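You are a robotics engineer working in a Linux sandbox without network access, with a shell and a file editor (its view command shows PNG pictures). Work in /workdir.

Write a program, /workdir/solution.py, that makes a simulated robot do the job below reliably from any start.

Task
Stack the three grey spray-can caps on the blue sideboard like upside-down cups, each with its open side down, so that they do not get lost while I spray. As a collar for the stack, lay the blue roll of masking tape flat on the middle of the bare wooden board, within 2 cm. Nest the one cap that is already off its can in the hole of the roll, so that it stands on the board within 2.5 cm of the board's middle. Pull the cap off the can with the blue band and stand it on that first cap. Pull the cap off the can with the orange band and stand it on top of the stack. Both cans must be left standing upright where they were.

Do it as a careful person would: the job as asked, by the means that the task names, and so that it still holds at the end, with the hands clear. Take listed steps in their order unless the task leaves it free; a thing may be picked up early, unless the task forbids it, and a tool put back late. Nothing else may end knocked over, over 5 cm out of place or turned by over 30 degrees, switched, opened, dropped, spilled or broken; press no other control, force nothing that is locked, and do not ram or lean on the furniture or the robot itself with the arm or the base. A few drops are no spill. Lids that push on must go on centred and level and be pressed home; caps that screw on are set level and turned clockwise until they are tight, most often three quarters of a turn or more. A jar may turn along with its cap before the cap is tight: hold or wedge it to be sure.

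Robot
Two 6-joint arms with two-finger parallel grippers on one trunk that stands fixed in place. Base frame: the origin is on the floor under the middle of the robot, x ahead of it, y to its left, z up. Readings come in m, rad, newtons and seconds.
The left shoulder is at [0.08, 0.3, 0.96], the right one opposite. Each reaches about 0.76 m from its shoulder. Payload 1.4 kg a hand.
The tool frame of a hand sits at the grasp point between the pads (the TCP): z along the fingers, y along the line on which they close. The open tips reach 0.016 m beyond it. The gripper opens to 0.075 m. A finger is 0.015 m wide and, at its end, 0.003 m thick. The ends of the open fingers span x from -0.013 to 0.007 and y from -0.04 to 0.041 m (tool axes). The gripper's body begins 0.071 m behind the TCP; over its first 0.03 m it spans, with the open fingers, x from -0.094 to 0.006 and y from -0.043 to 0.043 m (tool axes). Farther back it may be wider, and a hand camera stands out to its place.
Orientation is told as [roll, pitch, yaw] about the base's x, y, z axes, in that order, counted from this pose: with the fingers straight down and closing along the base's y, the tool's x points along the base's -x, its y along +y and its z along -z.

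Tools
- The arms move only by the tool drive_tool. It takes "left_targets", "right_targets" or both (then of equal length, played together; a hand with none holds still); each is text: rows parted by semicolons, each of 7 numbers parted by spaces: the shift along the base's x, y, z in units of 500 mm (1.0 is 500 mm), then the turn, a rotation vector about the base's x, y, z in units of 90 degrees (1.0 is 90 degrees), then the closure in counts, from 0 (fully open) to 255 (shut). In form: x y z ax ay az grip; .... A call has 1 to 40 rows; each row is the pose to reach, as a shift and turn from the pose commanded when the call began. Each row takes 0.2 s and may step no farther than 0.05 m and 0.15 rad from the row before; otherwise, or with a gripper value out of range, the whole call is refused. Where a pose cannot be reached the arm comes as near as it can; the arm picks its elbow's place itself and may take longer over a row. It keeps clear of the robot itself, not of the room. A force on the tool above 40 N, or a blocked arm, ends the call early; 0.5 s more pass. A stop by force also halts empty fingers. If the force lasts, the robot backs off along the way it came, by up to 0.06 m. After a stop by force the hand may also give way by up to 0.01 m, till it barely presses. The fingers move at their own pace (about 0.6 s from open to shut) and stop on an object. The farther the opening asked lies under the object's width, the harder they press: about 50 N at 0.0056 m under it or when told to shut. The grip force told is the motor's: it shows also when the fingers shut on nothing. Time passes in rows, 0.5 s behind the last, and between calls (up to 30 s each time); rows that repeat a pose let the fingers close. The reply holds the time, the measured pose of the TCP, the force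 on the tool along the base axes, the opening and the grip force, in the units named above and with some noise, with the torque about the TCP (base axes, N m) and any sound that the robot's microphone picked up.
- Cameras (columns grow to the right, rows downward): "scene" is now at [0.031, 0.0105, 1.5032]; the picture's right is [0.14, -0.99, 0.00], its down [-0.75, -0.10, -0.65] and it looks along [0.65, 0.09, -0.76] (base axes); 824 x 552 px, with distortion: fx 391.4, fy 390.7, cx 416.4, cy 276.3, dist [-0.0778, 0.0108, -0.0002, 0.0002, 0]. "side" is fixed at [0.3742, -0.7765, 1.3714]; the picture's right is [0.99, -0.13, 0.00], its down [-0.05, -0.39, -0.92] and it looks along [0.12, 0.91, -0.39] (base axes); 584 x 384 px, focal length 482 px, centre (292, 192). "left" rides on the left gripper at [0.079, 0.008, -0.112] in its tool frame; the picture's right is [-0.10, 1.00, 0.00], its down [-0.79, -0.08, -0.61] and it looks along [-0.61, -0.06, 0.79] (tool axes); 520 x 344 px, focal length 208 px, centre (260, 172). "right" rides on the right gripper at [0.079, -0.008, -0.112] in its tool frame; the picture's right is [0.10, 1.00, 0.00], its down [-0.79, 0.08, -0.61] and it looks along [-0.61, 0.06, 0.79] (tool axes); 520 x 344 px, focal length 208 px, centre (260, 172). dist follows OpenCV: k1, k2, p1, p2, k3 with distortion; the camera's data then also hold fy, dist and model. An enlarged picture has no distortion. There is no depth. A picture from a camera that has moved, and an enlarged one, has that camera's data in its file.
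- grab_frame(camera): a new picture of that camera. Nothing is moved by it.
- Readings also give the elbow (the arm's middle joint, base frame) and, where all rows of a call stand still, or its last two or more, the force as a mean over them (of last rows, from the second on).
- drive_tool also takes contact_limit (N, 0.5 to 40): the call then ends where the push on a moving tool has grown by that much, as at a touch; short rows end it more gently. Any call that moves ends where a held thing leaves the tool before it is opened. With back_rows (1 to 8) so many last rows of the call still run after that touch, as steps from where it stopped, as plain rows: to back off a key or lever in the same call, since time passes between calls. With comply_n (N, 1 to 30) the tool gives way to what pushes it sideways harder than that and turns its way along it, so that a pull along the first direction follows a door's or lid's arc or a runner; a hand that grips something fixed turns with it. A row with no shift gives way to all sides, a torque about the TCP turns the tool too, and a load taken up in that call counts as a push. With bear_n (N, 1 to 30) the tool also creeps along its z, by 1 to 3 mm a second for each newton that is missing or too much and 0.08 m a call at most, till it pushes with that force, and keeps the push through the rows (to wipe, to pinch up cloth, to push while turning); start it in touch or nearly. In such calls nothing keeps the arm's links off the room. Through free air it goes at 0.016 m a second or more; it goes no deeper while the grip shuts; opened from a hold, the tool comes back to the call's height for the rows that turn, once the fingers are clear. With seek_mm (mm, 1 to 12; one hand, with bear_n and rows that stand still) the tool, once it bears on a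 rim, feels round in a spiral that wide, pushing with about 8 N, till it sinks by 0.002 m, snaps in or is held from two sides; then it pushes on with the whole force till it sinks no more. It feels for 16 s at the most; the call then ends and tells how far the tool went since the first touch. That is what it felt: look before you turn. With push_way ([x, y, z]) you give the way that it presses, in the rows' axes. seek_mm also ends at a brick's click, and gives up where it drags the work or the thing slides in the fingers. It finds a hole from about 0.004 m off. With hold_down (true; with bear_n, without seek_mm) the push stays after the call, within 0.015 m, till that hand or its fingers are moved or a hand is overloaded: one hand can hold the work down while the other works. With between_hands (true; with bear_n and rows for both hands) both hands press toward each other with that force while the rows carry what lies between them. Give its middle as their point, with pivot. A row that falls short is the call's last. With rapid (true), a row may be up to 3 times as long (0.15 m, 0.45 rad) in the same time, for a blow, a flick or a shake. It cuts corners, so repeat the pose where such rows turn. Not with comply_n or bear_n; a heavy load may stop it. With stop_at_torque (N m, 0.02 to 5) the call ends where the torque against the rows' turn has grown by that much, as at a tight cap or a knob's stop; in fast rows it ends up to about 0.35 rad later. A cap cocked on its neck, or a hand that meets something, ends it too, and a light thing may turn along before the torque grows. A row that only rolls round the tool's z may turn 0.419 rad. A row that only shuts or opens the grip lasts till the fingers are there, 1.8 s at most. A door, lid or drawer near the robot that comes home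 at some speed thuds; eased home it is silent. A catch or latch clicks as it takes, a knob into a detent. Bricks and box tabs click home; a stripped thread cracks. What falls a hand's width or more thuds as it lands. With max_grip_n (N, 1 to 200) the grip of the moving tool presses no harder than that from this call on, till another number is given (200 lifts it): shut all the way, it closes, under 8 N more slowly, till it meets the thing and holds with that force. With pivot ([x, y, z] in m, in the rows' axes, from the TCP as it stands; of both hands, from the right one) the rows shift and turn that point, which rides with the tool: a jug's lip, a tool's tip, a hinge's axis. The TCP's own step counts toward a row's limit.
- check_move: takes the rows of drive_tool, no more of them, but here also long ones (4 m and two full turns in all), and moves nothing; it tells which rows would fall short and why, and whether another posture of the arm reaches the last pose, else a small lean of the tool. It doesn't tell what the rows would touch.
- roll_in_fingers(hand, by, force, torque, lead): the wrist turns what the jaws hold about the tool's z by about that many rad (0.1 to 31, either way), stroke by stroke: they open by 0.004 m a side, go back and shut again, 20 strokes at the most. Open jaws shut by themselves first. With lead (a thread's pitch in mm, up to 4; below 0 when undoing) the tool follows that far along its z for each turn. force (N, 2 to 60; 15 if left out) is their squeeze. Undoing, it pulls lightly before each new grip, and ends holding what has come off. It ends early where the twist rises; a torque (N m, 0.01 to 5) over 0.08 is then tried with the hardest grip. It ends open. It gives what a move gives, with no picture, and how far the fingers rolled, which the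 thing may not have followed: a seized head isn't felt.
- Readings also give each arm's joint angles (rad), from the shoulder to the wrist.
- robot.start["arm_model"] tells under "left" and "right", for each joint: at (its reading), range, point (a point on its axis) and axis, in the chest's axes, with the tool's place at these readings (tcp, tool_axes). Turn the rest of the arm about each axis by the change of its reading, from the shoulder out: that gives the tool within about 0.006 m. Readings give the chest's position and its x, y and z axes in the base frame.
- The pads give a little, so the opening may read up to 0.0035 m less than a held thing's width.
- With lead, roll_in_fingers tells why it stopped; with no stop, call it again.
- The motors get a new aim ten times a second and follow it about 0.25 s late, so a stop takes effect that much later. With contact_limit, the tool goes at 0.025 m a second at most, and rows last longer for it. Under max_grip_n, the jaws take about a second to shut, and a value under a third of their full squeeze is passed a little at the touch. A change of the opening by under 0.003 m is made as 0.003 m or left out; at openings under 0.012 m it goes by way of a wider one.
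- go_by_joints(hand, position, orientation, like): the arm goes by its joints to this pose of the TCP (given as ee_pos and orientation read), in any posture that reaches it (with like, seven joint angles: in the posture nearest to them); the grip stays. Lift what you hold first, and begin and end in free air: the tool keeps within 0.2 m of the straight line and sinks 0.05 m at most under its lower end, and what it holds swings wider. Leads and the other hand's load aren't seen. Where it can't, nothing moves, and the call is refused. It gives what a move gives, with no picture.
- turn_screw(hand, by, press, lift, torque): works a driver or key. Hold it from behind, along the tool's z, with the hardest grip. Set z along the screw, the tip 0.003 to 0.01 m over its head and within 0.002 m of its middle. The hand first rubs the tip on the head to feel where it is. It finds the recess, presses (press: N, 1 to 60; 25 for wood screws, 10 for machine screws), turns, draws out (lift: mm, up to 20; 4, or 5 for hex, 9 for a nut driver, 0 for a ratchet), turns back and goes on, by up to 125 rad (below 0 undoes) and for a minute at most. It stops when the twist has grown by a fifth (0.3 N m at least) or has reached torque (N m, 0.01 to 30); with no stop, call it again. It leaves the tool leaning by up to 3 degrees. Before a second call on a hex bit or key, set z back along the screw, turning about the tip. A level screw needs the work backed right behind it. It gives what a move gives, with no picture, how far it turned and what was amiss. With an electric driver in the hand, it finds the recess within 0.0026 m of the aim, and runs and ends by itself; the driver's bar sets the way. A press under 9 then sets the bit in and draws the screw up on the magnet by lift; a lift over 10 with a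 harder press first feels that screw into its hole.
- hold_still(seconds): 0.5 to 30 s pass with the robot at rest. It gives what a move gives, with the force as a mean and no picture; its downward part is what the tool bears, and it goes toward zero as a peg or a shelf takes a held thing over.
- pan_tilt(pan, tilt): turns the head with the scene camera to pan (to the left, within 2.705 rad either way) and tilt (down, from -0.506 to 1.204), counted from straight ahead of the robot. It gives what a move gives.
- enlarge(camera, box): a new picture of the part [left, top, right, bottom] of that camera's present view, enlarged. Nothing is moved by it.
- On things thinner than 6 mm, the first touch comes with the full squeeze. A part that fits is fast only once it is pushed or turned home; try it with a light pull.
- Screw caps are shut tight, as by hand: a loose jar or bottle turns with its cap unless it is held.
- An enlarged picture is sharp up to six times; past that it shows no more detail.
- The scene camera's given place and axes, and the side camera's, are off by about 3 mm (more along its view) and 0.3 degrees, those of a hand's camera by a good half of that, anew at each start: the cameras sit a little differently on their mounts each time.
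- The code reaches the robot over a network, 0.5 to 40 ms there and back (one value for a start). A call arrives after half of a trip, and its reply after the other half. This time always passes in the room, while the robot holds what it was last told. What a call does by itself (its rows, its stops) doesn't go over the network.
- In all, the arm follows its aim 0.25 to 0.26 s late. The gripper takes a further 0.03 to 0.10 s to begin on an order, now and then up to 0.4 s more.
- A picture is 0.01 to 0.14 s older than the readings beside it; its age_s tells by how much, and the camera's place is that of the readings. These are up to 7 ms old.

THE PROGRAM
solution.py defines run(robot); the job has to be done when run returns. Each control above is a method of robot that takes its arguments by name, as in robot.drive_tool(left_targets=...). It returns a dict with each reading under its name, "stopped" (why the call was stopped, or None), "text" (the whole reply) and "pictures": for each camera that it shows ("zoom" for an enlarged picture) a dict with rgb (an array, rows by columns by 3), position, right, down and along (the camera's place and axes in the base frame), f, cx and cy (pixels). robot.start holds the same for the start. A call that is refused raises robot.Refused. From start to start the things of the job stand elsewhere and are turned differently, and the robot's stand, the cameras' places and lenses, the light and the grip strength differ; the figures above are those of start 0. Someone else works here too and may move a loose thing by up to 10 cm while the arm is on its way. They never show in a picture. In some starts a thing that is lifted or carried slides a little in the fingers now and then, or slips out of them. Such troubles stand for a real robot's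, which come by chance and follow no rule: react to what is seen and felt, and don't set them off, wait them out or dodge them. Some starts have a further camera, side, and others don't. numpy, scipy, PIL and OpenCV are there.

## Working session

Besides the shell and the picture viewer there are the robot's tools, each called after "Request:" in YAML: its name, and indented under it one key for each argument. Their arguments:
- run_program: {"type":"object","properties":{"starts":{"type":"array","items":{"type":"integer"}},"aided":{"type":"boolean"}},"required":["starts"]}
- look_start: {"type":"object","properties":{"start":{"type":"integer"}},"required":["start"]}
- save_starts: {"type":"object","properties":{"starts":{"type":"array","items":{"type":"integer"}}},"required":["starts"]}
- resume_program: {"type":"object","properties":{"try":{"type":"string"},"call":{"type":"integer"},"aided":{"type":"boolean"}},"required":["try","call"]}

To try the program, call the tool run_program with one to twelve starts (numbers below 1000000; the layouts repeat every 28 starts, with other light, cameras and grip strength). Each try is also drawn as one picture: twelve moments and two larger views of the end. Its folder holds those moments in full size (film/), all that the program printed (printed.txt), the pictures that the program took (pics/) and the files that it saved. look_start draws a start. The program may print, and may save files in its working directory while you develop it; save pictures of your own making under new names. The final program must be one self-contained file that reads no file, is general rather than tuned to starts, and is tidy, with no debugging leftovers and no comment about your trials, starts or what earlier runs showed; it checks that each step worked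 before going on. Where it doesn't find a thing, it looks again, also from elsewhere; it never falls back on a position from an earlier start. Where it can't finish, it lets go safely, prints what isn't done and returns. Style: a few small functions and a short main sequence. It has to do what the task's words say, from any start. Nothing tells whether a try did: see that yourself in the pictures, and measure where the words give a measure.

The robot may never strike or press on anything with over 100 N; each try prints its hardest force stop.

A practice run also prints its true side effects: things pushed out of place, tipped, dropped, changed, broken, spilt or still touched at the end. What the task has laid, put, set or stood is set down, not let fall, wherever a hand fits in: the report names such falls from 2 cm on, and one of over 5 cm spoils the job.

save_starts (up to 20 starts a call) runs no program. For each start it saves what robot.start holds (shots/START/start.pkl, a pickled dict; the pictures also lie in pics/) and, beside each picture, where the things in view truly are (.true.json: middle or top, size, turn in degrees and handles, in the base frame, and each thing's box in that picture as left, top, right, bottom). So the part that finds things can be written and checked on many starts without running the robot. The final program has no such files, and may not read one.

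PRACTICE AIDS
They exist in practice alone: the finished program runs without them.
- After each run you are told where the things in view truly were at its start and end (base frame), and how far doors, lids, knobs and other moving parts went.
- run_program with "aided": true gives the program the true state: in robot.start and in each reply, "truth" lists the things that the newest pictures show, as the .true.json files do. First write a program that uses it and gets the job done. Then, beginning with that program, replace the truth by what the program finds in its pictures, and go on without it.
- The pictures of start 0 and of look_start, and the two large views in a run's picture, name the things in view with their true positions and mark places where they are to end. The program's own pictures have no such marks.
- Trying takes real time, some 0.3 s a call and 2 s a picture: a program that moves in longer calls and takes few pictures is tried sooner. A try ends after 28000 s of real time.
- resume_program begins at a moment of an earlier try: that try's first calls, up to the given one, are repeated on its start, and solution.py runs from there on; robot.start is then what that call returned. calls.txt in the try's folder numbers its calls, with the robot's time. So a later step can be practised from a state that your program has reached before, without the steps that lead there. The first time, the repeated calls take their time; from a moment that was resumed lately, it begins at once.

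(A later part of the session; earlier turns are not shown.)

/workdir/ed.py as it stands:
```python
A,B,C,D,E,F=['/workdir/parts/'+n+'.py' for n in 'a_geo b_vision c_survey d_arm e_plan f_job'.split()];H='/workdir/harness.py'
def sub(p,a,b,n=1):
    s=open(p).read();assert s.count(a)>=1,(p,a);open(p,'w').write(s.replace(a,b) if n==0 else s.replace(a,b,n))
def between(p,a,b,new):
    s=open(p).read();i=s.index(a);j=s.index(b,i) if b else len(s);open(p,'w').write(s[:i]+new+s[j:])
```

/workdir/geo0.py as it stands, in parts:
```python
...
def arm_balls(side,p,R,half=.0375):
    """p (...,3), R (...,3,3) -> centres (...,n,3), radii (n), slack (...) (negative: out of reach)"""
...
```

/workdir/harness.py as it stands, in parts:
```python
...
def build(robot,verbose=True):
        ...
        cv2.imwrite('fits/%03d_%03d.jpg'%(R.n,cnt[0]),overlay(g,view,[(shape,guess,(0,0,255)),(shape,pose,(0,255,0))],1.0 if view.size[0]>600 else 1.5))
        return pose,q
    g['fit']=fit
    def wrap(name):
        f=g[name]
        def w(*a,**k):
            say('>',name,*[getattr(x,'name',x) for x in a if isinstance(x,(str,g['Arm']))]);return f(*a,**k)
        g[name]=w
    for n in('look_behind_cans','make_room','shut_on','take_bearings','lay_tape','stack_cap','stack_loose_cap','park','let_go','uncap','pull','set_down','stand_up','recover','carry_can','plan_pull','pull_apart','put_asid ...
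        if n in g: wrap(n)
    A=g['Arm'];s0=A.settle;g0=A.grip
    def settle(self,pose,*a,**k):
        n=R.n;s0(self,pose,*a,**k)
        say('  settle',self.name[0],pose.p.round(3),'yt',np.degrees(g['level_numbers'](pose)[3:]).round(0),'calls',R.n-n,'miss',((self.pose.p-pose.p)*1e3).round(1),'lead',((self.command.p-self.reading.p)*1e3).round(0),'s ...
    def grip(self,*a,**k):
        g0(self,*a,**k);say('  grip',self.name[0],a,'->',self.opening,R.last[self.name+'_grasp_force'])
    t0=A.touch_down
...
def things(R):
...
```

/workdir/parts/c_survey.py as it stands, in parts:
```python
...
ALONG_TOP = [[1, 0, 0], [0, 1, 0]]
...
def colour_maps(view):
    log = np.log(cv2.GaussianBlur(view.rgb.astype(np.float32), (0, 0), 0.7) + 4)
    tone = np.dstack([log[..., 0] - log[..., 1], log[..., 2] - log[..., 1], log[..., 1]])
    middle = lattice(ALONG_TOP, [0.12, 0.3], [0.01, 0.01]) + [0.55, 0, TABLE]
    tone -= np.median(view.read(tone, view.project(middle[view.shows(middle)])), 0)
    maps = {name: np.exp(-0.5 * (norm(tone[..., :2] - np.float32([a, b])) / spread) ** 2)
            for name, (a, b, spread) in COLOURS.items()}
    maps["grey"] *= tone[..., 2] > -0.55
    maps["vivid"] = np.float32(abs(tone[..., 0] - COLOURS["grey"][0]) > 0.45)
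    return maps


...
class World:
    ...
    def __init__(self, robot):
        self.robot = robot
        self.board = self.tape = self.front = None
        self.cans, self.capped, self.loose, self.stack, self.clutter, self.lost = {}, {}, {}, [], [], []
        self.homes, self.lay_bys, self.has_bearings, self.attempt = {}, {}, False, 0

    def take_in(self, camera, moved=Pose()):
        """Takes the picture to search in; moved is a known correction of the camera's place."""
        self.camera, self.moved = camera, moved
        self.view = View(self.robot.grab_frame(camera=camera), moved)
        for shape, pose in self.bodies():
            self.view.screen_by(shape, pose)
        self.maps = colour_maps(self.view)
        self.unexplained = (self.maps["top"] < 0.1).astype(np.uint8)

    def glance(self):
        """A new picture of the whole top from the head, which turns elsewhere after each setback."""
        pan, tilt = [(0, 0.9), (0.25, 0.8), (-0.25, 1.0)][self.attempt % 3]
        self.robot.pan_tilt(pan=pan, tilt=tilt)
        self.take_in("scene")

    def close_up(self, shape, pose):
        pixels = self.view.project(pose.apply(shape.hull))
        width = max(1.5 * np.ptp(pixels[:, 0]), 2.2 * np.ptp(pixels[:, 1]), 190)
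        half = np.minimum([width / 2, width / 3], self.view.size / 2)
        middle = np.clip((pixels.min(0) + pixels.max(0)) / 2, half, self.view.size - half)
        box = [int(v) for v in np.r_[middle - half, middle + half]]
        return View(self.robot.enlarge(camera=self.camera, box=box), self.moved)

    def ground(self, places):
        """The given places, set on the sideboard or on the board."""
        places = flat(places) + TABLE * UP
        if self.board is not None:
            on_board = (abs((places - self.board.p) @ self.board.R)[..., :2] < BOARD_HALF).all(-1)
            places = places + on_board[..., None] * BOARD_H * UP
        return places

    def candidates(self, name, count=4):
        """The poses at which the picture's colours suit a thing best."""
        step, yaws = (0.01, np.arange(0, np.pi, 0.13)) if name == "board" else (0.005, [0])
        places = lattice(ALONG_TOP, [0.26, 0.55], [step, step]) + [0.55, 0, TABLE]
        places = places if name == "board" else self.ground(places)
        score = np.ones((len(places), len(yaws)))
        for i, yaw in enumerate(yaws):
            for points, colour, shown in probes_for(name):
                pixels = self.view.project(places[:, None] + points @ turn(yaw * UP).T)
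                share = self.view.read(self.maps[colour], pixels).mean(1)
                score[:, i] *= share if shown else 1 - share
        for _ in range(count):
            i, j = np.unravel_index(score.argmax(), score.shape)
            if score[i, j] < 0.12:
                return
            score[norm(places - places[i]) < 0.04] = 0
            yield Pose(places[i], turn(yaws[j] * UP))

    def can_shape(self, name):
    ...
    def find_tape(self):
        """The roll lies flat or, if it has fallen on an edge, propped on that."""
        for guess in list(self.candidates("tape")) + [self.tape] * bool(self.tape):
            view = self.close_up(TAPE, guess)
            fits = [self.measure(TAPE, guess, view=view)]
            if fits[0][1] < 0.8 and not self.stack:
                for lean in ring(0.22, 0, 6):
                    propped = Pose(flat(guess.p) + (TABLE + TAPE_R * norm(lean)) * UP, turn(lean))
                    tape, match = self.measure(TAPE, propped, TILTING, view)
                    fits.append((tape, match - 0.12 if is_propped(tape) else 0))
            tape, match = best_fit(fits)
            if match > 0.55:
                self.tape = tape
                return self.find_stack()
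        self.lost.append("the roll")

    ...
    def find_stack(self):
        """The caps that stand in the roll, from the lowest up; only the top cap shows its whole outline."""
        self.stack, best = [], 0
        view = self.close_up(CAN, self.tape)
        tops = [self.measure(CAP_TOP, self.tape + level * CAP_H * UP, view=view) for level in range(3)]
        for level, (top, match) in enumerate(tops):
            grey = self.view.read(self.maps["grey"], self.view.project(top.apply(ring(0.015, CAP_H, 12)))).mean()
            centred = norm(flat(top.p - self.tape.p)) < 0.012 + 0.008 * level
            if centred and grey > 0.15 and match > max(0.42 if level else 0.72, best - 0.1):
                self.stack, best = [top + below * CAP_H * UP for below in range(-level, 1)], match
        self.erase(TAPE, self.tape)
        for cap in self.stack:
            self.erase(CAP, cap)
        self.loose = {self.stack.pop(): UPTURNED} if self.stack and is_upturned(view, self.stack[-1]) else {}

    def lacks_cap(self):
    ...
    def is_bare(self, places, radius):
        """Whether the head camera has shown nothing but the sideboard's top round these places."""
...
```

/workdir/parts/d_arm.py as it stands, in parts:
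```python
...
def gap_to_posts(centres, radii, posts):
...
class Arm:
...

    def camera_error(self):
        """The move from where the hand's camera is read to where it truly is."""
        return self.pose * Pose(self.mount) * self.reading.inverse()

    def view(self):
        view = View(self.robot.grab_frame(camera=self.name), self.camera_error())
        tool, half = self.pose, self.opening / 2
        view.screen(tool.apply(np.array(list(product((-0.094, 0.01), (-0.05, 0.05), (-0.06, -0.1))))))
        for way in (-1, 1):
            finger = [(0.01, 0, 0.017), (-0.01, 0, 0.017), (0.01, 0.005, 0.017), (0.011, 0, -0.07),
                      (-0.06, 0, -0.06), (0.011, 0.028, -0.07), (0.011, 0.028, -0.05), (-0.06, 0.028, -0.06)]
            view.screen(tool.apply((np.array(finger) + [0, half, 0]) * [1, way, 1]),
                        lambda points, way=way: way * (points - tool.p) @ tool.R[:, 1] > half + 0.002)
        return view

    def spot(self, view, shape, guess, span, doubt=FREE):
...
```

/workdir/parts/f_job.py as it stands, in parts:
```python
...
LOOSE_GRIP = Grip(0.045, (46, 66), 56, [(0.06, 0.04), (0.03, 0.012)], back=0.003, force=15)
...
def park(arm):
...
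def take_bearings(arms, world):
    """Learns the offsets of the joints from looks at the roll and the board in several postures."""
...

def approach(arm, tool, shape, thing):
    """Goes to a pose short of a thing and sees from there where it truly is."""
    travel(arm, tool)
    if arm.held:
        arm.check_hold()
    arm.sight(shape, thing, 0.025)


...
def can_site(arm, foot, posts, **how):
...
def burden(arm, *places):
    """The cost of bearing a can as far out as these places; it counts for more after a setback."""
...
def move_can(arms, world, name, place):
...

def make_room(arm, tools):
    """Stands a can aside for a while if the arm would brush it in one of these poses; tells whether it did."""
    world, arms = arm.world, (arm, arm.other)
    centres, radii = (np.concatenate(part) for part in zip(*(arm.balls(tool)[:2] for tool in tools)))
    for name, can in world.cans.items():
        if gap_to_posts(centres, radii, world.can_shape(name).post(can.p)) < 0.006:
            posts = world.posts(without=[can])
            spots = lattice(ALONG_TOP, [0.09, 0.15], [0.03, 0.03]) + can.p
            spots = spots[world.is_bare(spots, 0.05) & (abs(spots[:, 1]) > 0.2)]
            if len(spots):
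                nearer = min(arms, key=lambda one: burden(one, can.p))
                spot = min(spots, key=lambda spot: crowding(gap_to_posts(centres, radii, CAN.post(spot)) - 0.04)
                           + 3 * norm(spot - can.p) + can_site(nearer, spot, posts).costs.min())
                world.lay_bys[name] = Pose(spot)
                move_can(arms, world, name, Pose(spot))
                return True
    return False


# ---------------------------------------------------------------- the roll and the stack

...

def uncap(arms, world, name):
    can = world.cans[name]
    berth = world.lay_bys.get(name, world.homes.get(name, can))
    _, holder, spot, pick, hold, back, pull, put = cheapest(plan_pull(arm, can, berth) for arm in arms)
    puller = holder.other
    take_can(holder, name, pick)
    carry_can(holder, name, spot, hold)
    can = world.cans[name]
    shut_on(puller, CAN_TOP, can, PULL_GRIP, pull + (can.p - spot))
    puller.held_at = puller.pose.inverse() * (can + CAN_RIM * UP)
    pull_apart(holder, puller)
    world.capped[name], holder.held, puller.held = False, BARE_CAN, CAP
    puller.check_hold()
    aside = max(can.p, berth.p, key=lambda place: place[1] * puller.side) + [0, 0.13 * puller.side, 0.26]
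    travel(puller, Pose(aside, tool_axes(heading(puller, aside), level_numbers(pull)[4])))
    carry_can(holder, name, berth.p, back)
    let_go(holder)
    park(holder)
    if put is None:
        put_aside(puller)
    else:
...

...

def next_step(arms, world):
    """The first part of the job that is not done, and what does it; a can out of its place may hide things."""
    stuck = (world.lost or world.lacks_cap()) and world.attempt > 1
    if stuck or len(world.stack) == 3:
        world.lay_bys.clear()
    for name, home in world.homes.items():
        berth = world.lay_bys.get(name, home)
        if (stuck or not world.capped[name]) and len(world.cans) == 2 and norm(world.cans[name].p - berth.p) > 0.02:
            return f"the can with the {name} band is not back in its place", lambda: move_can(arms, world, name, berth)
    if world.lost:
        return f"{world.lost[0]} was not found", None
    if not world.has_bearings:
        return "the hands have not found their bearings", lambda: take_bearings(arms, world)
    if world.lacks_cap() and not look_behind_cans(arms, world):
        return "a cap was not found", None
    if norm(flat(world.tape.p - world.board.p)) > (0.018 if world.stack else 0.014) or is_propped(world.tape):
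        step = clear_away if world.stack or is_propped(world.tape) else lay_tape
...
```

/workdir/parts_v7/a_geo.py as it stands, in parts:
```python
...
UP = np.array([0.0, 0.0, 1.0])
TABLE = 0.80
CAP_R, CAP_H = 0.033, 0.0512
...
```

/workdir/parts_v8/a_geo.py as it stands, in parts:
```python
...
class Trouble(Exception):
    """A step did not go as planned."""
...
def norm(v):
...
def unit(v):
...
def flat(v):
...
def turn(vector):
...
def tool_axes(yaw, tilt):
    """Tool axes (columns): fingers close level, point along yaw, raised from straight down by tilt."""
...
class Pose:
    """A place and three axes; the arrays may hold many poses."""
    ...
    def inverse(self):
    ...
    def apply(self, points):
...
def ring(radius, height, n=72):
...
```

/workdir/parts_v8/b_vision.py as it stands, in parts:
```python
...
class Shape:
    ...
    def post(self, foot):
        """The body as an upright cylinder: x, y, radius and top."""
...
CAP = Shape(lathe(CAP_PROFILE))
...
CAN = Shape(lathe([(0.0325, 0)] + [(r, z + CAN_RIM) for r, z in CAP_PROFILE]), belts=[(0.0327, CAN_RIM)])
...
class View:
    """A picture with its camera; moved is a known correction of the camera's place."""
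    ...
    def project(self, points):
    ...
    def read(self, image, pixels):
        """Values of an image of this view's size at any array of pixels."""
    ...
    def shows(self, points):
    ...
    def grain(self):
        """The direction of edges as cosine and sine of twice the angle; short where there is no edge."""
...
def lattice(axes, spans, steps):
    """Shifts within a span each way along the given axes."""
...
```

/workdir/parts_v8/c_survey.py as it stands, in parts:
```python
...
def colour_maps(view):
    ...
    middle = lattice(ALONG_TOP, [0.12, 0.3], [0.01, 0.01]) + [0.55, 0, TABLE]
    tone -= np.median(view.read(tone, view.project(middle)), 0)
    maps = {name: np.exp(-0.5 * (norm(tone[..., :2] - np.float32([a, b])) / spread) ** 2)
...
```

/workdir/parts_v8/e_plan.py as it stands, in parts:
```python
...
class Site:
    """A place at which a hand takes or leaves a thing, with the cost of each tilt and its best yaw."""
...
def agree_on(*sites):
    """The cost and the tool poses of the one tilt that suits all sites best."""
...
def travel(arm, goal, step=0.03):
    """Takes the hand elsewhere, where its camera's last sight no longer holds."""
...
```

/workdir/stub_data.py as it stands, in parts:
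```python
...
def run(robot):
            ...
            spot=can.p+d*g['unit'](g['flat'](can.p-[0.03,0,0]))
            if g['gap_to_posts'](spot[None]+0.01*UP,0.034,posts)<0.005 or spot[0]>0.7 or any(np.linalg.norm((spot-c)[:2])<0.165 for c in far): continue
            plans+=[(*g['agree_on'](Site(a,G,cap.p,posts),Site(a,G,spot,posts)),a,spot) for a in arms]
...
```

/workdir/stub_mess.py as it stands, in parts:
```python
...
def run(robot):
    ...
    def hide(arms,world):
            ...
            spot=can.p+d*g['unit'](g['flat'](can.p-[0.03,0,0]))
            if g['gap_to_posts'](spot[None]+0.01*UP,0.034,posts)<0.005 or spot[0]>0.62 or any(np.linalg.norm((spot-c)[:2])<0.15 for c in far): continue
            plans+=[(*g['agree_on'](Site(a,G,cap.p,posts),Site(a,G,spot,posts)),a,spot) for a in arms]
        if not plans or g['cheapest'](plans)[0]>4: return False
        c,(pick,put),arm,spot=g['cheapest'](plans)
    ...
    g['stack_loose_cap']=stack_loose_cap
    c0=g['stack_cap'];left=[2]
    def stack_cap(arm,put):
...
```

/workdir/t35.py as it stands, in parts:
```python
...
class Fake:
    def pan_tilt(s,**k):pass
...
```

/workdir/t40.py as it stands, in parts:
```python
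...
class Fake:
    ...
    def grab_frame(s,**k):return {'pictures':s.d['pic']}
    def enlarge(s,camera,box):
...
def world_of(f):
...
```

View /workdir/runs/063_start6/fits/533_survey.jpg

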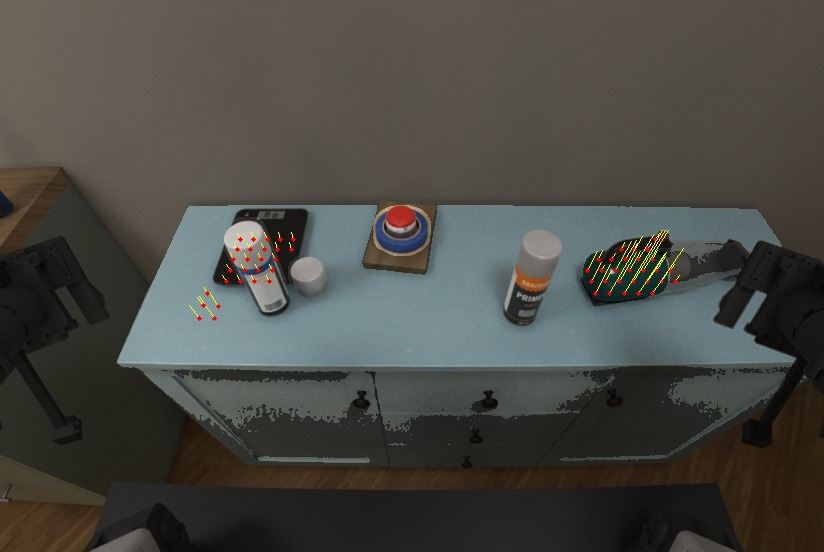

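```bash
cd /workdir && grep -l "move_can" runs/0[3-6]*/log.txt | wc -l; grep -A1 "> make_room" runs/0[3-6]*/log.txt | grep move_can | cut -c1-90; diff parts_v7/f_job.py parts/f_job.py | head -150
```

```text
29
runs/063_start10/log.txt-#45 90s > move_can orange
runs/063_start21/log.txt-#343 551s > move_can orange
runs/063_start3/log.txt-#199 291s > move_can blue
runs/063_start6/log.txt-#483 1370s > move_can blue
runs/063_start6/log.txt-#533 1428s > move_can blue
runs/063_start6/log.txt-#573 1484s > move_can blue
runs/063_start6/log.txt-#611 1539s > move_can blue
runs/063_start6/log.txt-#649 1594s > move_can blue
runs/063_start6/log.txt-#701 1657s > move_can blue
runs/063_start6/log.txt-#736 1706s > move_can blue
runs/063_start6/log.txt-#785 1768s > move_can blue
runs/063_start6/log.txt-#822 1820s > move_can blue
runs/063_start6/log.txt-#863 1875s > move_can blue
6a7,8
> TUMBLED_GRIP = Grip(0.04, (50, 62), 58, LOOSE_GRIP.stages, back=0.004, force=15)
> TIPPED_GRIP = Grip(0.03, (-40, -20), -32, [(-0.04, 0.1)])
46a49,62
> def look_behind_cans(arms, world):
>     """Seeks missing caps from both sides with the hands' cameras; tells whether all are found."""
>     for arm in arms[::-1] if world.attempt % 2 else arms:
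>         if world.lacks_cap():
>             travel(arm, Pose([0.36, 0.4 * arm.side, 1.06], tool_axes(-0.6 * arm.side, 0.7)))
>             world.take_in(arm.name, arm.camera_error())
>             for shape, pose in world.bodies():
>                 world.erase(shape, pose)
>             world.find_loose()
>             park(arm)
>     world.glance()
>     return not world.lacks_cap()
> 
> 
121a138,153
> def plan_aside(arm, shape, grip, tilt, posts):
>     """Cost, spot and tool pose for setting down a thing that is held at a tilt, where it can well be taken again."""
>     def plan(spot, way):
>         site = Site(arm, grip, spot, posts, **way)
>         costs = site.costs + 8 * abs(grip.tilts - tilt)
>         if shape is LYING:
>             again = Site(arm.other, TUMBLED_GRIP, spot, posts, **way).costs.min()
>         else:
>             again = sum(Site(one, LOOSE_GRIP, spot, posts).costs.min() for one in (arm, arm.other))
>         return costs.min() + again + abs(spot[1]), spot, site.pose(costs.argmin())
> 
>     across = [dict(facing=yaw, leeway=0) for yaw in arm.side * np.radians([60, 75, 90])]
>     return cheapest(plan(spot, way) for spot in free_spots(arm.world, posts, shape.radius)
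>                     for way in (across if grip is TIPPED_GRIP else [{}]))
> 
> 
123,130c155,158
<     """Stands the held cap or roll on a free spot from which either hand can take it."""
<     world, grip, posts = arm.world, arm.way, arm.world.posts()
<     leaning = 8 * abs(grip.tilts - level_numbers(tool_for(arm, UP, arm.pose, np.pi))[4])
<     site = min((Site(arm, grip, spot, posts) for spot in free_spots(world, posts, arm.held.radius)),
<                key=lambda site: (site.costs + leaning).min() + abs(site.foot[1])
<                + sum(Site(one, LOOSE_GRIP, site.foot, posts).costs.min() for one in (arm, arm.other)))
<     tool = site.pose((site.costs + leaning).argmin())
<     travel(arm, tool_for(arm, site.foot + 0.035 * UP, tool, 0.06), 0.02)
---
>     """Sets the held cap or roll down on a free spot."""
>     tilt = level_numbers(tool_for(arm, UP, arm.pose, np.pi))[4]
>     _, spot, tool = plan_aside(arm, arm.held, arm.way, tilt, arm.world.posts())
>     travel(arm, tool_for(arm, spot + 0.035 * UP, tool, 0.06), 0.02)
133,135c161,163
<     arm.touch_down(tool_for(arm, site.foot, tool, 0.06))
<     if arm.held is CAP:
<         world.loose.append(Pose(site.foot))
---
>     arm.touch_down(tool_for(arm, spot, tool, 0.06))
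>     if arm.held in CAPS:
>         arm.world.loose[Pose(spot)] = arm.held
137c165
<         world.tape = Pose(site.foot)
---
>         arm.world.tape = Pose(spot)
236c264
<     return Site(arm, grip, foot, world.posts(without=world.stack + world.loose + [world.tape]))
---
>     return Site(arm, grip, foot, world.posts(without=[*world.stack, *world.loose, world.tape]))
276c304,305
<     cap = world.loose[0]
---
>     """Stacks the lightest of the loose caps; their greys darken in the order of the stack."""
>     cap = max(world.loose, key=lambda cap: world.view.lightness(cap.apply(ring(0.015, CAP_H, 12))))
285a315,333
> def tip_over(arms, world, cap):
>     """Gives a tumbled cap a quarter turn away from the hand; three at the most bring it upright."""
>     def plan(arm, quarters, facing=None, leeway=60):
>         cost, (pick,) = agree_on(Site(arm, TUMBLED_GRIP, cap.p, posts, facing=facing, leeway=leeway))
>         more, _, put = plan_aside(arm, CAPS[(quarters + 1) % 4], TIPPED_GRIP, level_numbers(pick)[4] - np.pi / 2, posts)
>         return cost + 0.1 * more - 1.5 * quarters, arm, quarters, pick, put
> 
>     posts, yaw = world.posts(without=[cap]), np.arctan2(cap.R[1, 0], cap.R[0, 0])
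>     ways = [(3, yaw, 0), (1, yaw + np.pi, 0)] if world.loose[cap] is LYING else [(2,)]
>     _, arm, quarters, pick, put = cheapest(plan(arm, *way) for arm in arms for way in ways)
>     if make_room(arm, [pick, put, backed(put, *TIPPED_GRIP.stages[0])]):
>         return
>     cap.R = turn(level_numbers(pick)[3] * UP)
>     take(arm, CAPS[quarters], cap, TUMBLED_GRIP, pick)
>     arm.held, arm.way = CAPS[(quarters + 1) % 4], TIPPED_GRIP
>     arm.held_at = arm.held_at * tipped(quarters) * tipped(quarters + 1).inverse()
>     put_aside(arm)
> 
> 
377c425,428
<     """The first part of the job that is not done, and what does it."""
---
>     """The first part of the job that is not done, and what does it; a can out of its place may hide things."""
>     stuck = (world.lost or world.lacks_cap()) and world.attempt > 1
>     if stuck or len(world.stack) == 3:
>         world.lay_bys.clear()
379,381c430,431
<         berth = home if len(world.stack) == 3 else world.lay_bys.get(name, home)
<         due = not world.capped[name] or (world.lost and world.attempt > 1)
<         if due and norm(world.cans[name].p - berth.p) > 0.02:
---
>         berth = world.lay_bys.get(name, home)
>         if (stuck or not world.capped[name]) and len(world.cans) == 2 and norm(world.cans[name].p - berth.p) > 0.02:
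384c434
<         raise world.lost
---
>         return f"{world.lost[0]} was not found", None
386a437,438
>     if world.lacks_cap() and not look_behind_cans(arms, world):
>         return "a cap was not found", None
389a442,444
>     for cap, shape in world.loose.items():
>         if shape is not CAP:
>             return "a cap does not stand with its open side down", lambda: tip_over(arms, world, cap)
424c479
<             if step is None:
---
>             if wanting is None:
425a481,482
>             if step is None:
>                 raise Trouble(wanting)
435c492
<     print(f"The job is not done: {world.lost or wanting}.")
---
>     print(f"The job is not done: {wanting}, and the stack has {len(world.stack)} of its three caps.")
```

```bash
cd /workdir && cat > t42.py <<'EOF'
from t40 import *
ims=[]
for f in ['runs/064_start22/view0.pkl','runs/064_start3/view0.pkl','runs/064_start10/view0.pkl','runs/064_start25/view1.pkl']:
    d,w=world_of(f);v=w.view
    middle = lattice(ALONG_TOP, [0.12, 0.3], [0.01, 0.01]) + [0.55, 0, TABLE]
    im=v.rgb[:,:,::-1].copy();im2=im.copy()
    for u in v.project(middle[v.shows(middle)])[::3].astype(int): im[u[1],u[0]]=(0,0,255)
    ims.append(np.hstack([im,np.dstack([(w.maps['top']*255).astype(np.uint8)]*3)]))
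cv2.imwrite('/tmp/m.png',np.vstack([i[:230] for i in ims]))
EOF
python3 t42.py
```

```text
(no output)
```

View /tmp/m.png

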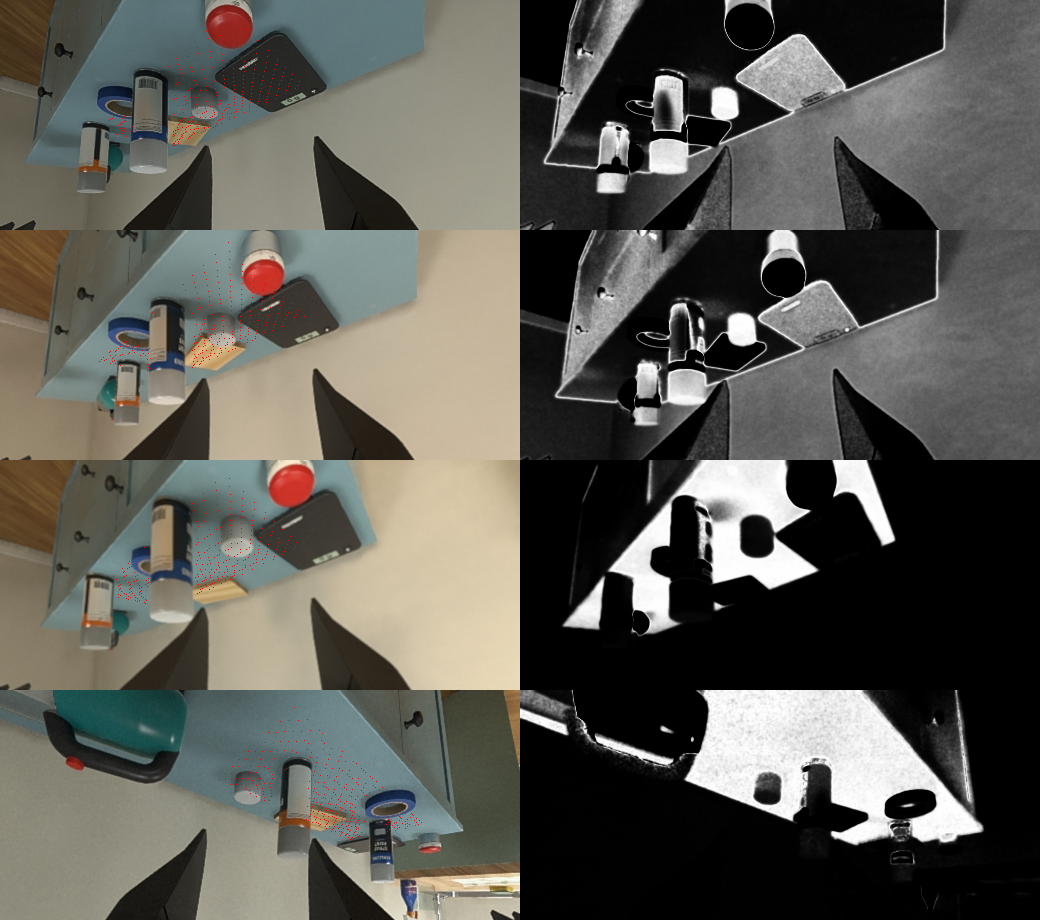

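```bash
cd /workdir && cat > t43.py <<'EOF'
from t40 import *
rows=[]
for f in sorted(glob.glob('runs/064_*/view*.pkl')):
    d,w=world_of(f);v=w.view;gr=v.grain()
    for name,can in w.cans.items():
        if (can.p[1]>0)!=(d['arm']=='left'): continue
        behind=can.p+0.11*unit(flat(can.p))
        pts=lattice(ALONG_TOP,[0.025,0.025],[0.0025,0.0025])+behind
        ok=v.shows(pts);e=norm(v.read(gr,v.project(pts)))
        rows.append((round(norm(flat(d['cap']-behind)),3),f[9:],name,round(ok.mean(),2),(e>0.5).mean().round(2),(e>0.7).mean().round(2),e.max().round(2)))
for r in sorted(rows):print(*r)
EOF
python3 t43.py
```

```text
0.01 start10/view0.pkl blue 1.0 0.79 0.3 0.94
0.01 start10/view2.pkl blue 1.0 0.67 0.36 0.95
0.01 start21/view1.pkl orange 1.0 0.6 0.34 0.97
0.01 start21/view3.pkl orange 1.0 0.59 0.35 0.96
0.01 start22/view0.pkl blue 1.0 0.76 0.32 0.89
0.01 start22/view2.pkl blue 1.0 0.75 0.31 0.92
0.01 start25/view1.pkl orange 1.0 0.69 0.21 0.95
0.01 start25/view3.pkl orange 1.0 0.78 0.28 0.95
0.01 start3/view0.pkl blue 1.0 0.87 0.58 0.92
0.01 start3/view2.pkl blue 1.0 0.87 0.51 0.92
0.01 start6/view3.pkl orange 1.0 0.5 0.19 0.97
0.011 start2/view1.pkl orange 1.0 0.48 0.2 0.95
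0.011 start2/view3.pkl orange 1.0 0.55 0.26 0.96
0.011 start8/view0.pkl blue 1.0 0.61 0.28 0.94
0.011 start8/view2.pkl blue 1.0 0.6 0.35 0.95
0.167 start1/view1.pkl orange 1.0 0.05 0.04 0.98
0.167 start1/view3.pkl orange 1.0 0.05 0.04 0.98
0.195 start6/view1.pkl orange 1.0 0.0 0.0 0.46
0.2 start19/view1.pkl orange 1.0 0.34 0.23 0.98
0.2 start19/view3.pkl orange 1.0 0.31 0.22 0.97
0.239 start12/view1.pkl orange 1.0 0.55 0.42 0.99
0.239 start12/view3.pkl orange 1.0 0.57 0.42 0.99
0.266 start15/view1.pkl orange 1.0 0.42 0.27 0.96
0.266 start15/view3.pkl orange 1.0 0.41 0.3 0.97
0.316 start15/view0.pkl blue 1.0 0.19 0.02 0.76
0.316 start15/view2.pkl blue 1.0 0.15 0.03 0.81
0.318 start6/view0.pkl blue 1.0 0.03 0.0 0.57
0.347 start1/view0.pkl blue 1.0 0.2 0.0 0.62
0.347 start1/view2.pkl blue 1.0 0.18 0.0 0.61
0.372 start19/view0.pkl blue 1.0 0.36 0.0 0.7
0.372 start19/view2.pkl blue 1.0 0.43 0.12 0.78
0.381 start12/view0.pkl blue 1.0 0.51 0.41 0.96
0.381 start12/view2.pkl blue 1.0 0.5 0.4 0.96
0.408 start21/view0.pkl blue 1.0 0.1 0.0 0.62
0.408 start21/view2.pkl blue 1.0 0.07 0.0 0.58
0.408 start22/view1.pkl orange 1.0 0.26 0.23 0.98
0.408 start22/view3.pkl orange 1.0 0.26 0.22 0.98
0.415 start3/view1.pkl orange 1.0 0.12 0.0 0.6
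0.415 start3/view3.pkl orange 1.0 0.07 0.0 0.67
0.455 start6/view2.pkl blue 1.0 0.0 0.0 0.51
0.465 start10/view1.pkl orange 1.0 0.0 0.0 0.51
0.465 start10/view3.pkl orange 1.0 0.0 0.0 0.36
0.487 start25/view0.pkl blue 1.0 0.0 0.0 0.46
0.487 start25/view2.pkl blue 1.0 0.0 0.0 0.44
0.51 start2/view0.pkl blue 1.0 0.0 0.0 0.45
0.51 start2/view2.pkl blue 1.0 0.0 0.0 0.52
0.538 start8/view1.pkl orange 1.0 0.04 0.0 0.64
0.538 start8/view3.pkl orange 1.0 0.07 0.0 0.62
```

```bash
cd /workdir && cp -r parts parts_v9_handfit && python3 - <<'EOF'
import sys; sys.path.insert(0,'/workdir')
from ed import *
between(C,"    def take_in(self, camera","    def close_up(self",'''    def glance(self):
        """A new picture of the whole top from the head, which turns elsewhere after each setback."""
        pan, tilt = [(0, 0.9), (0.25, 0.8), (-0.25, 1.0)][self.attempt % 3]
        self.robot.pan_tilt(pan=pan, tilt=tilt)
        self.view = View(self.robot.grab_frame(camera="scene"))
        self.maps = colour_maps(self.view)
        self.unexplained = (self.maps["top"] < 0.1).astype(np.uint8)

''')
sub(C,"self.robot.enlarge(camera=self.camera, box=box), self.moved)",'self.robot.enlarge(camera="scene", box=box))')
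sub(C,"view.project(middle[view.shows(middle)])","view.project(middle)")
sub(C,"self.homes, self.lay_bys, self.has_bearings, self.attempt = {}, {}, False, 0","self.homes, self.lay_bys, self.searched, self.has_bearings, self.attempt = {}, {}, set(), False, 0")
sub(C,"""            if match > 0.55:
                self.loose[cap] = shape""","""            if match > 0.55 and self.share("vivid", cap.apply(ring(0.015, CAP_H, 12))) < 0.3:
                self.loose[cap] = shape""")
sub(C,"""            grey = self.view.read(self.maps["grey"], self.view.project(top.apply(ring(0.015, CAP_H, 12)))).mean()
""","""            grey = self.share("grey", top.apply(ring(0.015, CAP_H, 12)))
""")
sub(C,"""                pixels = self.view.project(places[:, None] + points @ turn(yaw * UP).T)
                share = self.view.read(self.maps[colour], pixels).mean(1)
""","""                share = self.share(colour, places[:, None] + points @ turn(yaw * UP).T)
""")
sub(C,"""    def ground(self, places):""",'''    def share(self, colour, points):
        """How much of a set of points shows a colour."""
        return self.view.read(self.maps[colour], self.view.project(points)).mean(-1)

    def ground(self, places):''')
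between(D,"    def camera_error(self):","        tool, half = self.pose","""    def view(self):
        view = View(self.robot.grab_frame(camera=self.name), self.pose * Pose(self.mount) * self.reading.inverse())
""")
between(F,"def look_behind_cans(arms, world):","def approach(","")
between(F,"def make_room(arm, tools):","# ---------------------------------------------------------------- the roll and the stack",'''def arm_balls(arm, tools):
    return [np.concatenate(part) for part in zip(*(arm.balls(tool)[:2] for tool in tools))]


def stand_aside(arm, name, tools):
    """Stands a can, for a while, clear of the arm in these poses and of the head's sight, rather at a side."""
    world, arms, can = arm.world, (arm, arm.other), arm.world.cans[name]
    posts, balls = world.posts(without=[can]), arm_balls(arm, tools)
    sights = np.vstack([np.linspace(thing.p, world.view.camera.p, 30) for thing in [world.board, *world.loose]])

    def cost(spot):
        gaps = [gap_to_posts(*balls, CAN.post(spot)) - 0.03, gap_to_posts(sights, 0.02, CAN.post(spot)),
                gap_to_posts(np.linspace(can.p, spot, 4)[1:], CAP_R, posts)]
        handling = min(can_site(one, spot, posts).costs.min() + burden(one, can.p, spot) for one in arms)
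        return sum(map(crowding, gaps)) + handling + 3 * norm(spot - can.p) + (abs(spot[1]) < 0.2)

    spots = lattice(ALONG_TOP, [0.08, 0.2], [0.04, 0.04]) + [world.front + 0.08, can.p[1], TABLE]
    spots = sorted(spots[world.is_bare(spots, 0.05)], key=cost)
    if len(spots) <= world.attempt // 2:
        raise Trouble("there is no room to stand a can aside")
    world.lay_bys[name] = Pose(spots[world.attempt // 2])
    move_can(arms, world, name, world.lay_bys[name])


def make_room(arm, tools):
    """Stands a can aside if the arm would brush it in one of these poses; tells whether it did."""
    for name, can in arm.world.cans.items():
        if gap_to_posts(*arm_balls(arm, tools), arm.world.can_shape(name).post(can.p)) < 0.006:
            stand_aside(arm, name, tools)
            return True
    return False


def look_behind_cans(arms, world):
    """Looks with a hand's camera where the head cannot, and stands aside a can that has something behind it."""
    for name in sorted(set(world.cans) - world.searched):
        can = world.cans[name]
        arm, behind = arms[int(can.p[1] < 0)], Pose(can.p + 0.11 * unit(flat(can.p)))
        travel(arm, Pose([0.36, 0.4 * arm.side, 1.06], tool_axes(-0.6 * arm.side, 0.7)))
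        view = arm.view()
        park(arm)
        patch = view.project(behind.apply(lattice(ALONG_TOP, [0.025, 0.025], [0.0025, 0.0025])))
        if norm(view.read(view.grain(), patch)).max() > 0.8:
            _, tools = agree_on(Site(arm, LOOSE_GRIP, behind.p, world.posts(without=[can])))
            world.loose[behind] = CAP
            stand_aside(arm, name, tools)
            return world.searched.add(name)
    raise Trouble("nothing is hidden behind the cans")


''')
sub(F,"""def uncap(arms, world, name):
    can = world.cans[name]
""","""def uncap(arms, world, name):
    for other in [other for other, spot in world.lay_bys.items() if abs(spot.p[1]) < 0.2]:
        del world.lay_bys[other]
        if other != name:
            return move_can(arms, world, other, world.homes[other])
    can = world.cans[name]
""")
between(F,"def next_step(arms, world):","    if norm(flat(world.tape.p - world.board.p)) >",'''def next_step(arms, world):
    """The first part of the job that is not done, and what does it; a can out of its place may hide things."""
    missing = world.lost or ["a cap"] * (world.has_bearings and world.lacks_cap())
    stuck, able = missing and world.attempt > 3, world.has_bearings and len(world.cans) == 2
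    if stuck or len(world.stack) == 3:
        world.lay_bys.clear()
    for name, home in world.homes.items() if able else []:
        berth = world.lay_bys.get(name, home)
        free = all(norm(cap.p - berth.p) > 0.08 for cap in world.loose)
        if (stuck or not world.capped[name]) and free and norm(world.cans[name].p - berth.p) > 0.02:
            return f"the can with the {name} band is not back in its place", lambda: move_can(arms, world, name, berth)
    if missing:
        return f"{missing[0]} was not found", able and world.attempt and (lambda: look_behind_cans(arms, world))
    if not world.has_bearings:
        return "the hands have not found their bearings", lambda: take_bearings(arms, world)
''')
sub(F,"            if step is None:\n                raise Trouble(wanting)","            if not step:\n                raise Trouble(wanting)")
EOF
grep -n "is_bare" parts/*.py; diff parts_v7/c_survey.py parts/c_survey.py; cat build.sh
```

```text
parts/c_survey.py:261:    def is_bare(self, places, radius):
parts/f_job.py:224:    spots = sorted(spots[world.is_bare(spots, 0.05)], key=cost)
57c57
< def check_open_side(view, cap):
---
> def is_upturned(view, cap):
60,63c60,63
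<     if view.shows(top).mean() > 0.5:
<         dark, middle, bright = view.lightness(top[view.shows(top)], [10, 50, 90])
<         if middle < 0.83 * view.lightness(cap.apply(front(CAP_R, [0.03, 0.04]))) and bright - dark > 0.15 * middle:
<             raise Trouble("a cap stands with its open side up")
---
>     if view.shows(top).mean() < 0.5:
>         return False
>     dark, middle, bright = view.lightness(top[view.shows(top)], [10, 50, 90])
>     return middle < 0.9 * view.lightness(cap.apply(front(CAP_R, [0.03, 0.04]))) and bright - dark > 0.15 * middle
67c67
<     """What the head camera has shown of the things on the sideboard."""
---
>     """What the cameras have shown of the things on the sideboard."""
71,73c71,73
<         self.board = self.tape = self.front = self.lost = None
<         self.cans, self.capped, self.stack, self.loose, self.clutter = {}, {}, [], [], []
<         self.homes, self.lay_bys, self.has_bearings, self.attempt = {}, {}, False, 0
---
>         self.board = self.tape = self.front = None
>         self.cans, self.capped, self.loose, self.stack, self.clutter, self.lost = {}, {}, {}, [], [], []
>         self.homes, self.lay_bys, self.searched, self.has_bearings, self.attempt = {}, {}, set(), False, 0
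76c76
<         """A new picture of the whole top."""
---
>         """A new picture of the whole top from the head, which turns elsewhere after each setback."""
85,86c85,86
<         width = min(max(1.5 * np.ptp(pixels[:, 0]), 2.2 * np.ptp(pixels[:, 1]), 190), self.view.size[0])
<         half = np.array([width / 2, width / 3])
---
>         width = max(1.5 * np.ptp(pixels[:, 0]), 2.2 * np.ptp(pixels[:, 1]), 190)
>         half = np.minimum([width / 2, width / 3], self.view.size / 2)
88c88,93
<         return View(self.robot.enlarge(camera="scene", box=[int(v) for v in np.r_[middle - half, middle + half]]))
---
>         box = [int(v) for v in np.r_[middle - half, middle + half]]
>         return View(self.robot.enlarge(camera="scene", box=box))
> 
>     def share(self, colour, points):
>         """How much of a set of points shows a colour."""
>         return self.view.read(self.maps[colour], self.view.project(points)).mean(-1)
106,107c111
<                 pixels = self.view.project(places[:, None] + points @ turn(yaw * UP).T)
<                 share = self.view.read(self.maps[colour], pixels).mean(1)
---
>                 share = self.share(colour, places[:, None] + points @ turn(yaw * UP).T)
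122c126
<         return known + [(CAP, cap) for cap in self.stack + self.loose]
---
>         return known + [(CAP, cap) for cap in self.stack] + [(shape, cap) for cap, shape in self.loose.items()]
126c130,131
<         self.stack, self.loose = ([cap for cap in caps if cap is not thing] for caps in (self.stack, self.loose))
---
>         self.loose.pop(thing, None)
>         self.stack = [cap for cap in self.stack if cap is not thing]
163c168
<         raise Trouble("the board was not found")
---
>         self.lost.append("the board")
178,179c183,184
<                 return
<         raise Trouble("the roll was not found")
---
>                 return self.find_stack()
>         self.lost.append("the roll")
191c196
<         raise Trouble(f"the can with the {name} band was not found")
---
>         self.lost.append(f"the can with the {name} band")
199c204
<             grey = self.view.read(self.maps["grey"], self.view.project(top.apply(ring(0.015, CAP_H, 12)))).mean()
---
>             grey = self.share("grey", top.apply(ring(0.015, CAP_H, 12)))
206,207c211
<         if self.stack:
<             check_open_side(view, self.stack[-1])
---
>         self.loose = {self.stack.pop(): UPTURNED} if self.stack and is_upturned(view, self.stack[-1]) else {}
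209,217c213,224
<     def find_cap(self):
<         for guess in self.candidates("cap"):
<             view = self.close_up(CAP, guess)
<             cap, match = self.measure(CAP, guess, view=view)
<             if match > 0.55:
<                 check_open_side(view, cap)
<                 self.erase(CAP, cap)
<                 return cap
<         raise Trouble("not all caps were found")
---
>     def lacks_cap(self):
>         return len(self.stack) + len(self.loose) + sum(self.capped.values()) < 3
> 
>     def measure_cap(self, guess):
>         """A loose cap's pose, match and shape: it stands either way up or, after a fall, lies on its side."""
>         view = self.close_up(CAP, guess)
>         cap, match = self.measure(CAP, guess, view=view)
>         fits = [(cap, match, UPTURNED if is_upturned(view, cap) else CAP)]
>         for yaw in np.arange(0, 2 * np.pi, np.pi / 12) if match < 0.85 else []:
>             cap, match = self.measure(LYING, guess * Pose(R=turn(yaw * UP)), TURNING, view)
>             fits.append((cap, match - 0.15 if match > 0.8 else 0, LYING))
>         return best_fit(fits)
220,224c227,233
<         """The caps that are neither stacked nor on a can; their greys darken in the order of the stack."""
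<         self.loose = []
<         while len(self.stack) + len(self.loose) + sum(self.capped.values()) < 3:
<             self.loose.append(self.find_cap())
<         self.loose.sort(key=lambda cap: -self.view.lightness(cap.apply(ring(0.015, CAP_H, 12))))
---
>         """The caps that are neither stacked nor on a can."""
>         for guess in self.candidates("cap") if self.lacks_cap() else []:
>             cap, match, shape = self.measure_cap(guess)
>             if match > 0.55 and self.share("vivid", cap.apply(ring(0.015, CAP_H, 12))) < 0.3:
>                 self.loose[cap] = shape
>                 self.erase(shape, cap)
>                 return self.find_loose()
241,248c250
<         """Finds all things anew; one that a can may be hiding is noted as lost, and the search goes on."""
<         def search(*finders):
<             try:
<                 for find in finders:
<                     find()
<             except Trouble as trouble:
<                 self.lost = self.lost or trouble
< 
---
>         """Finds all things anew with the head camera, and notes which are lost."""
250,256c252,258
<         self.lost = None
<         search(self.find_board)
<         search(self.find_tape, self.find_stack)
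<         for name in ("orange", "blue"):
<             self.find_can(name)
<         search(self.find_loose)
<         if not self.lost and not self.clutter:
---
>         self.lost = []
>         self.find_board()
>         self.find_tape()
>         self.find_can("orange")
>         self.find_can("blue")
>         self.find_loose()
>         if not self.lost and self.front is None:
#!/bin/bash
cd /workdir
python3 - <<'PY'
import glob
head='"""Stacks three spray-can caps in a roll of tape on the wooden board, with two soft arms guided by their cameras."""\n'
open('solution.py','w').write(head+'\n'.join(open(f).read().rstrip('\n')+'\n' for f in sorted(glob.glob('parts/*.py'))))
PY
python3 -c "import solution" && wc -l solution.py && awk 'length>120' solution.py | wc -l
```

```bash
cd /workdir && python3 - <<'EOF'
import sys; sys.path.insert(0,'/workdir')
from ed import *
sub(F,'''        return f"{missing[0]} was not found", able and world.attempt and (lambda: look_behind_cans(arms, world))
''','''        search = (lambda: look_behind_cans(arms, world)) if able and world.attempt else None
        return f"{missing[0]} was not found", search
''')
sub(F,"            if not step:\n","            if step is None:\n")
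sub(C,'"""What the cameras have shown of','"""What the head camera has shown of')
sub(C,'"""Finds all things anew with the head camera, and notes which are lost."""','"""Finds all things anew, and notes which are lost."""')
sub(C,'"""A new picture of the whole top from the head, which turns elsewhere after each setback."""','"""A new picture of the whole top; the head turns elsewhere after each setback."""')
s=open('stub_mess.py').read()
s=s.replace("<0.15 for c in far","<0.165 for c in far").replace("[0]>4: return False","[0]>3: return False").replace("left=[2]","left=[0]").replace("spot[0]>0.62","spot[0]>0.66")
open('stub_hide2.py','w').write(s)
h=open('harness.py').read().replace("for n in('look_behind_cans',","for n in('look_behind_cans','stand_aside',")
open('harness.py','w').write(h)
EOF
./build.sh; cp stub_hide2.py solution.py
```

```text
1548 solution.py
0
```

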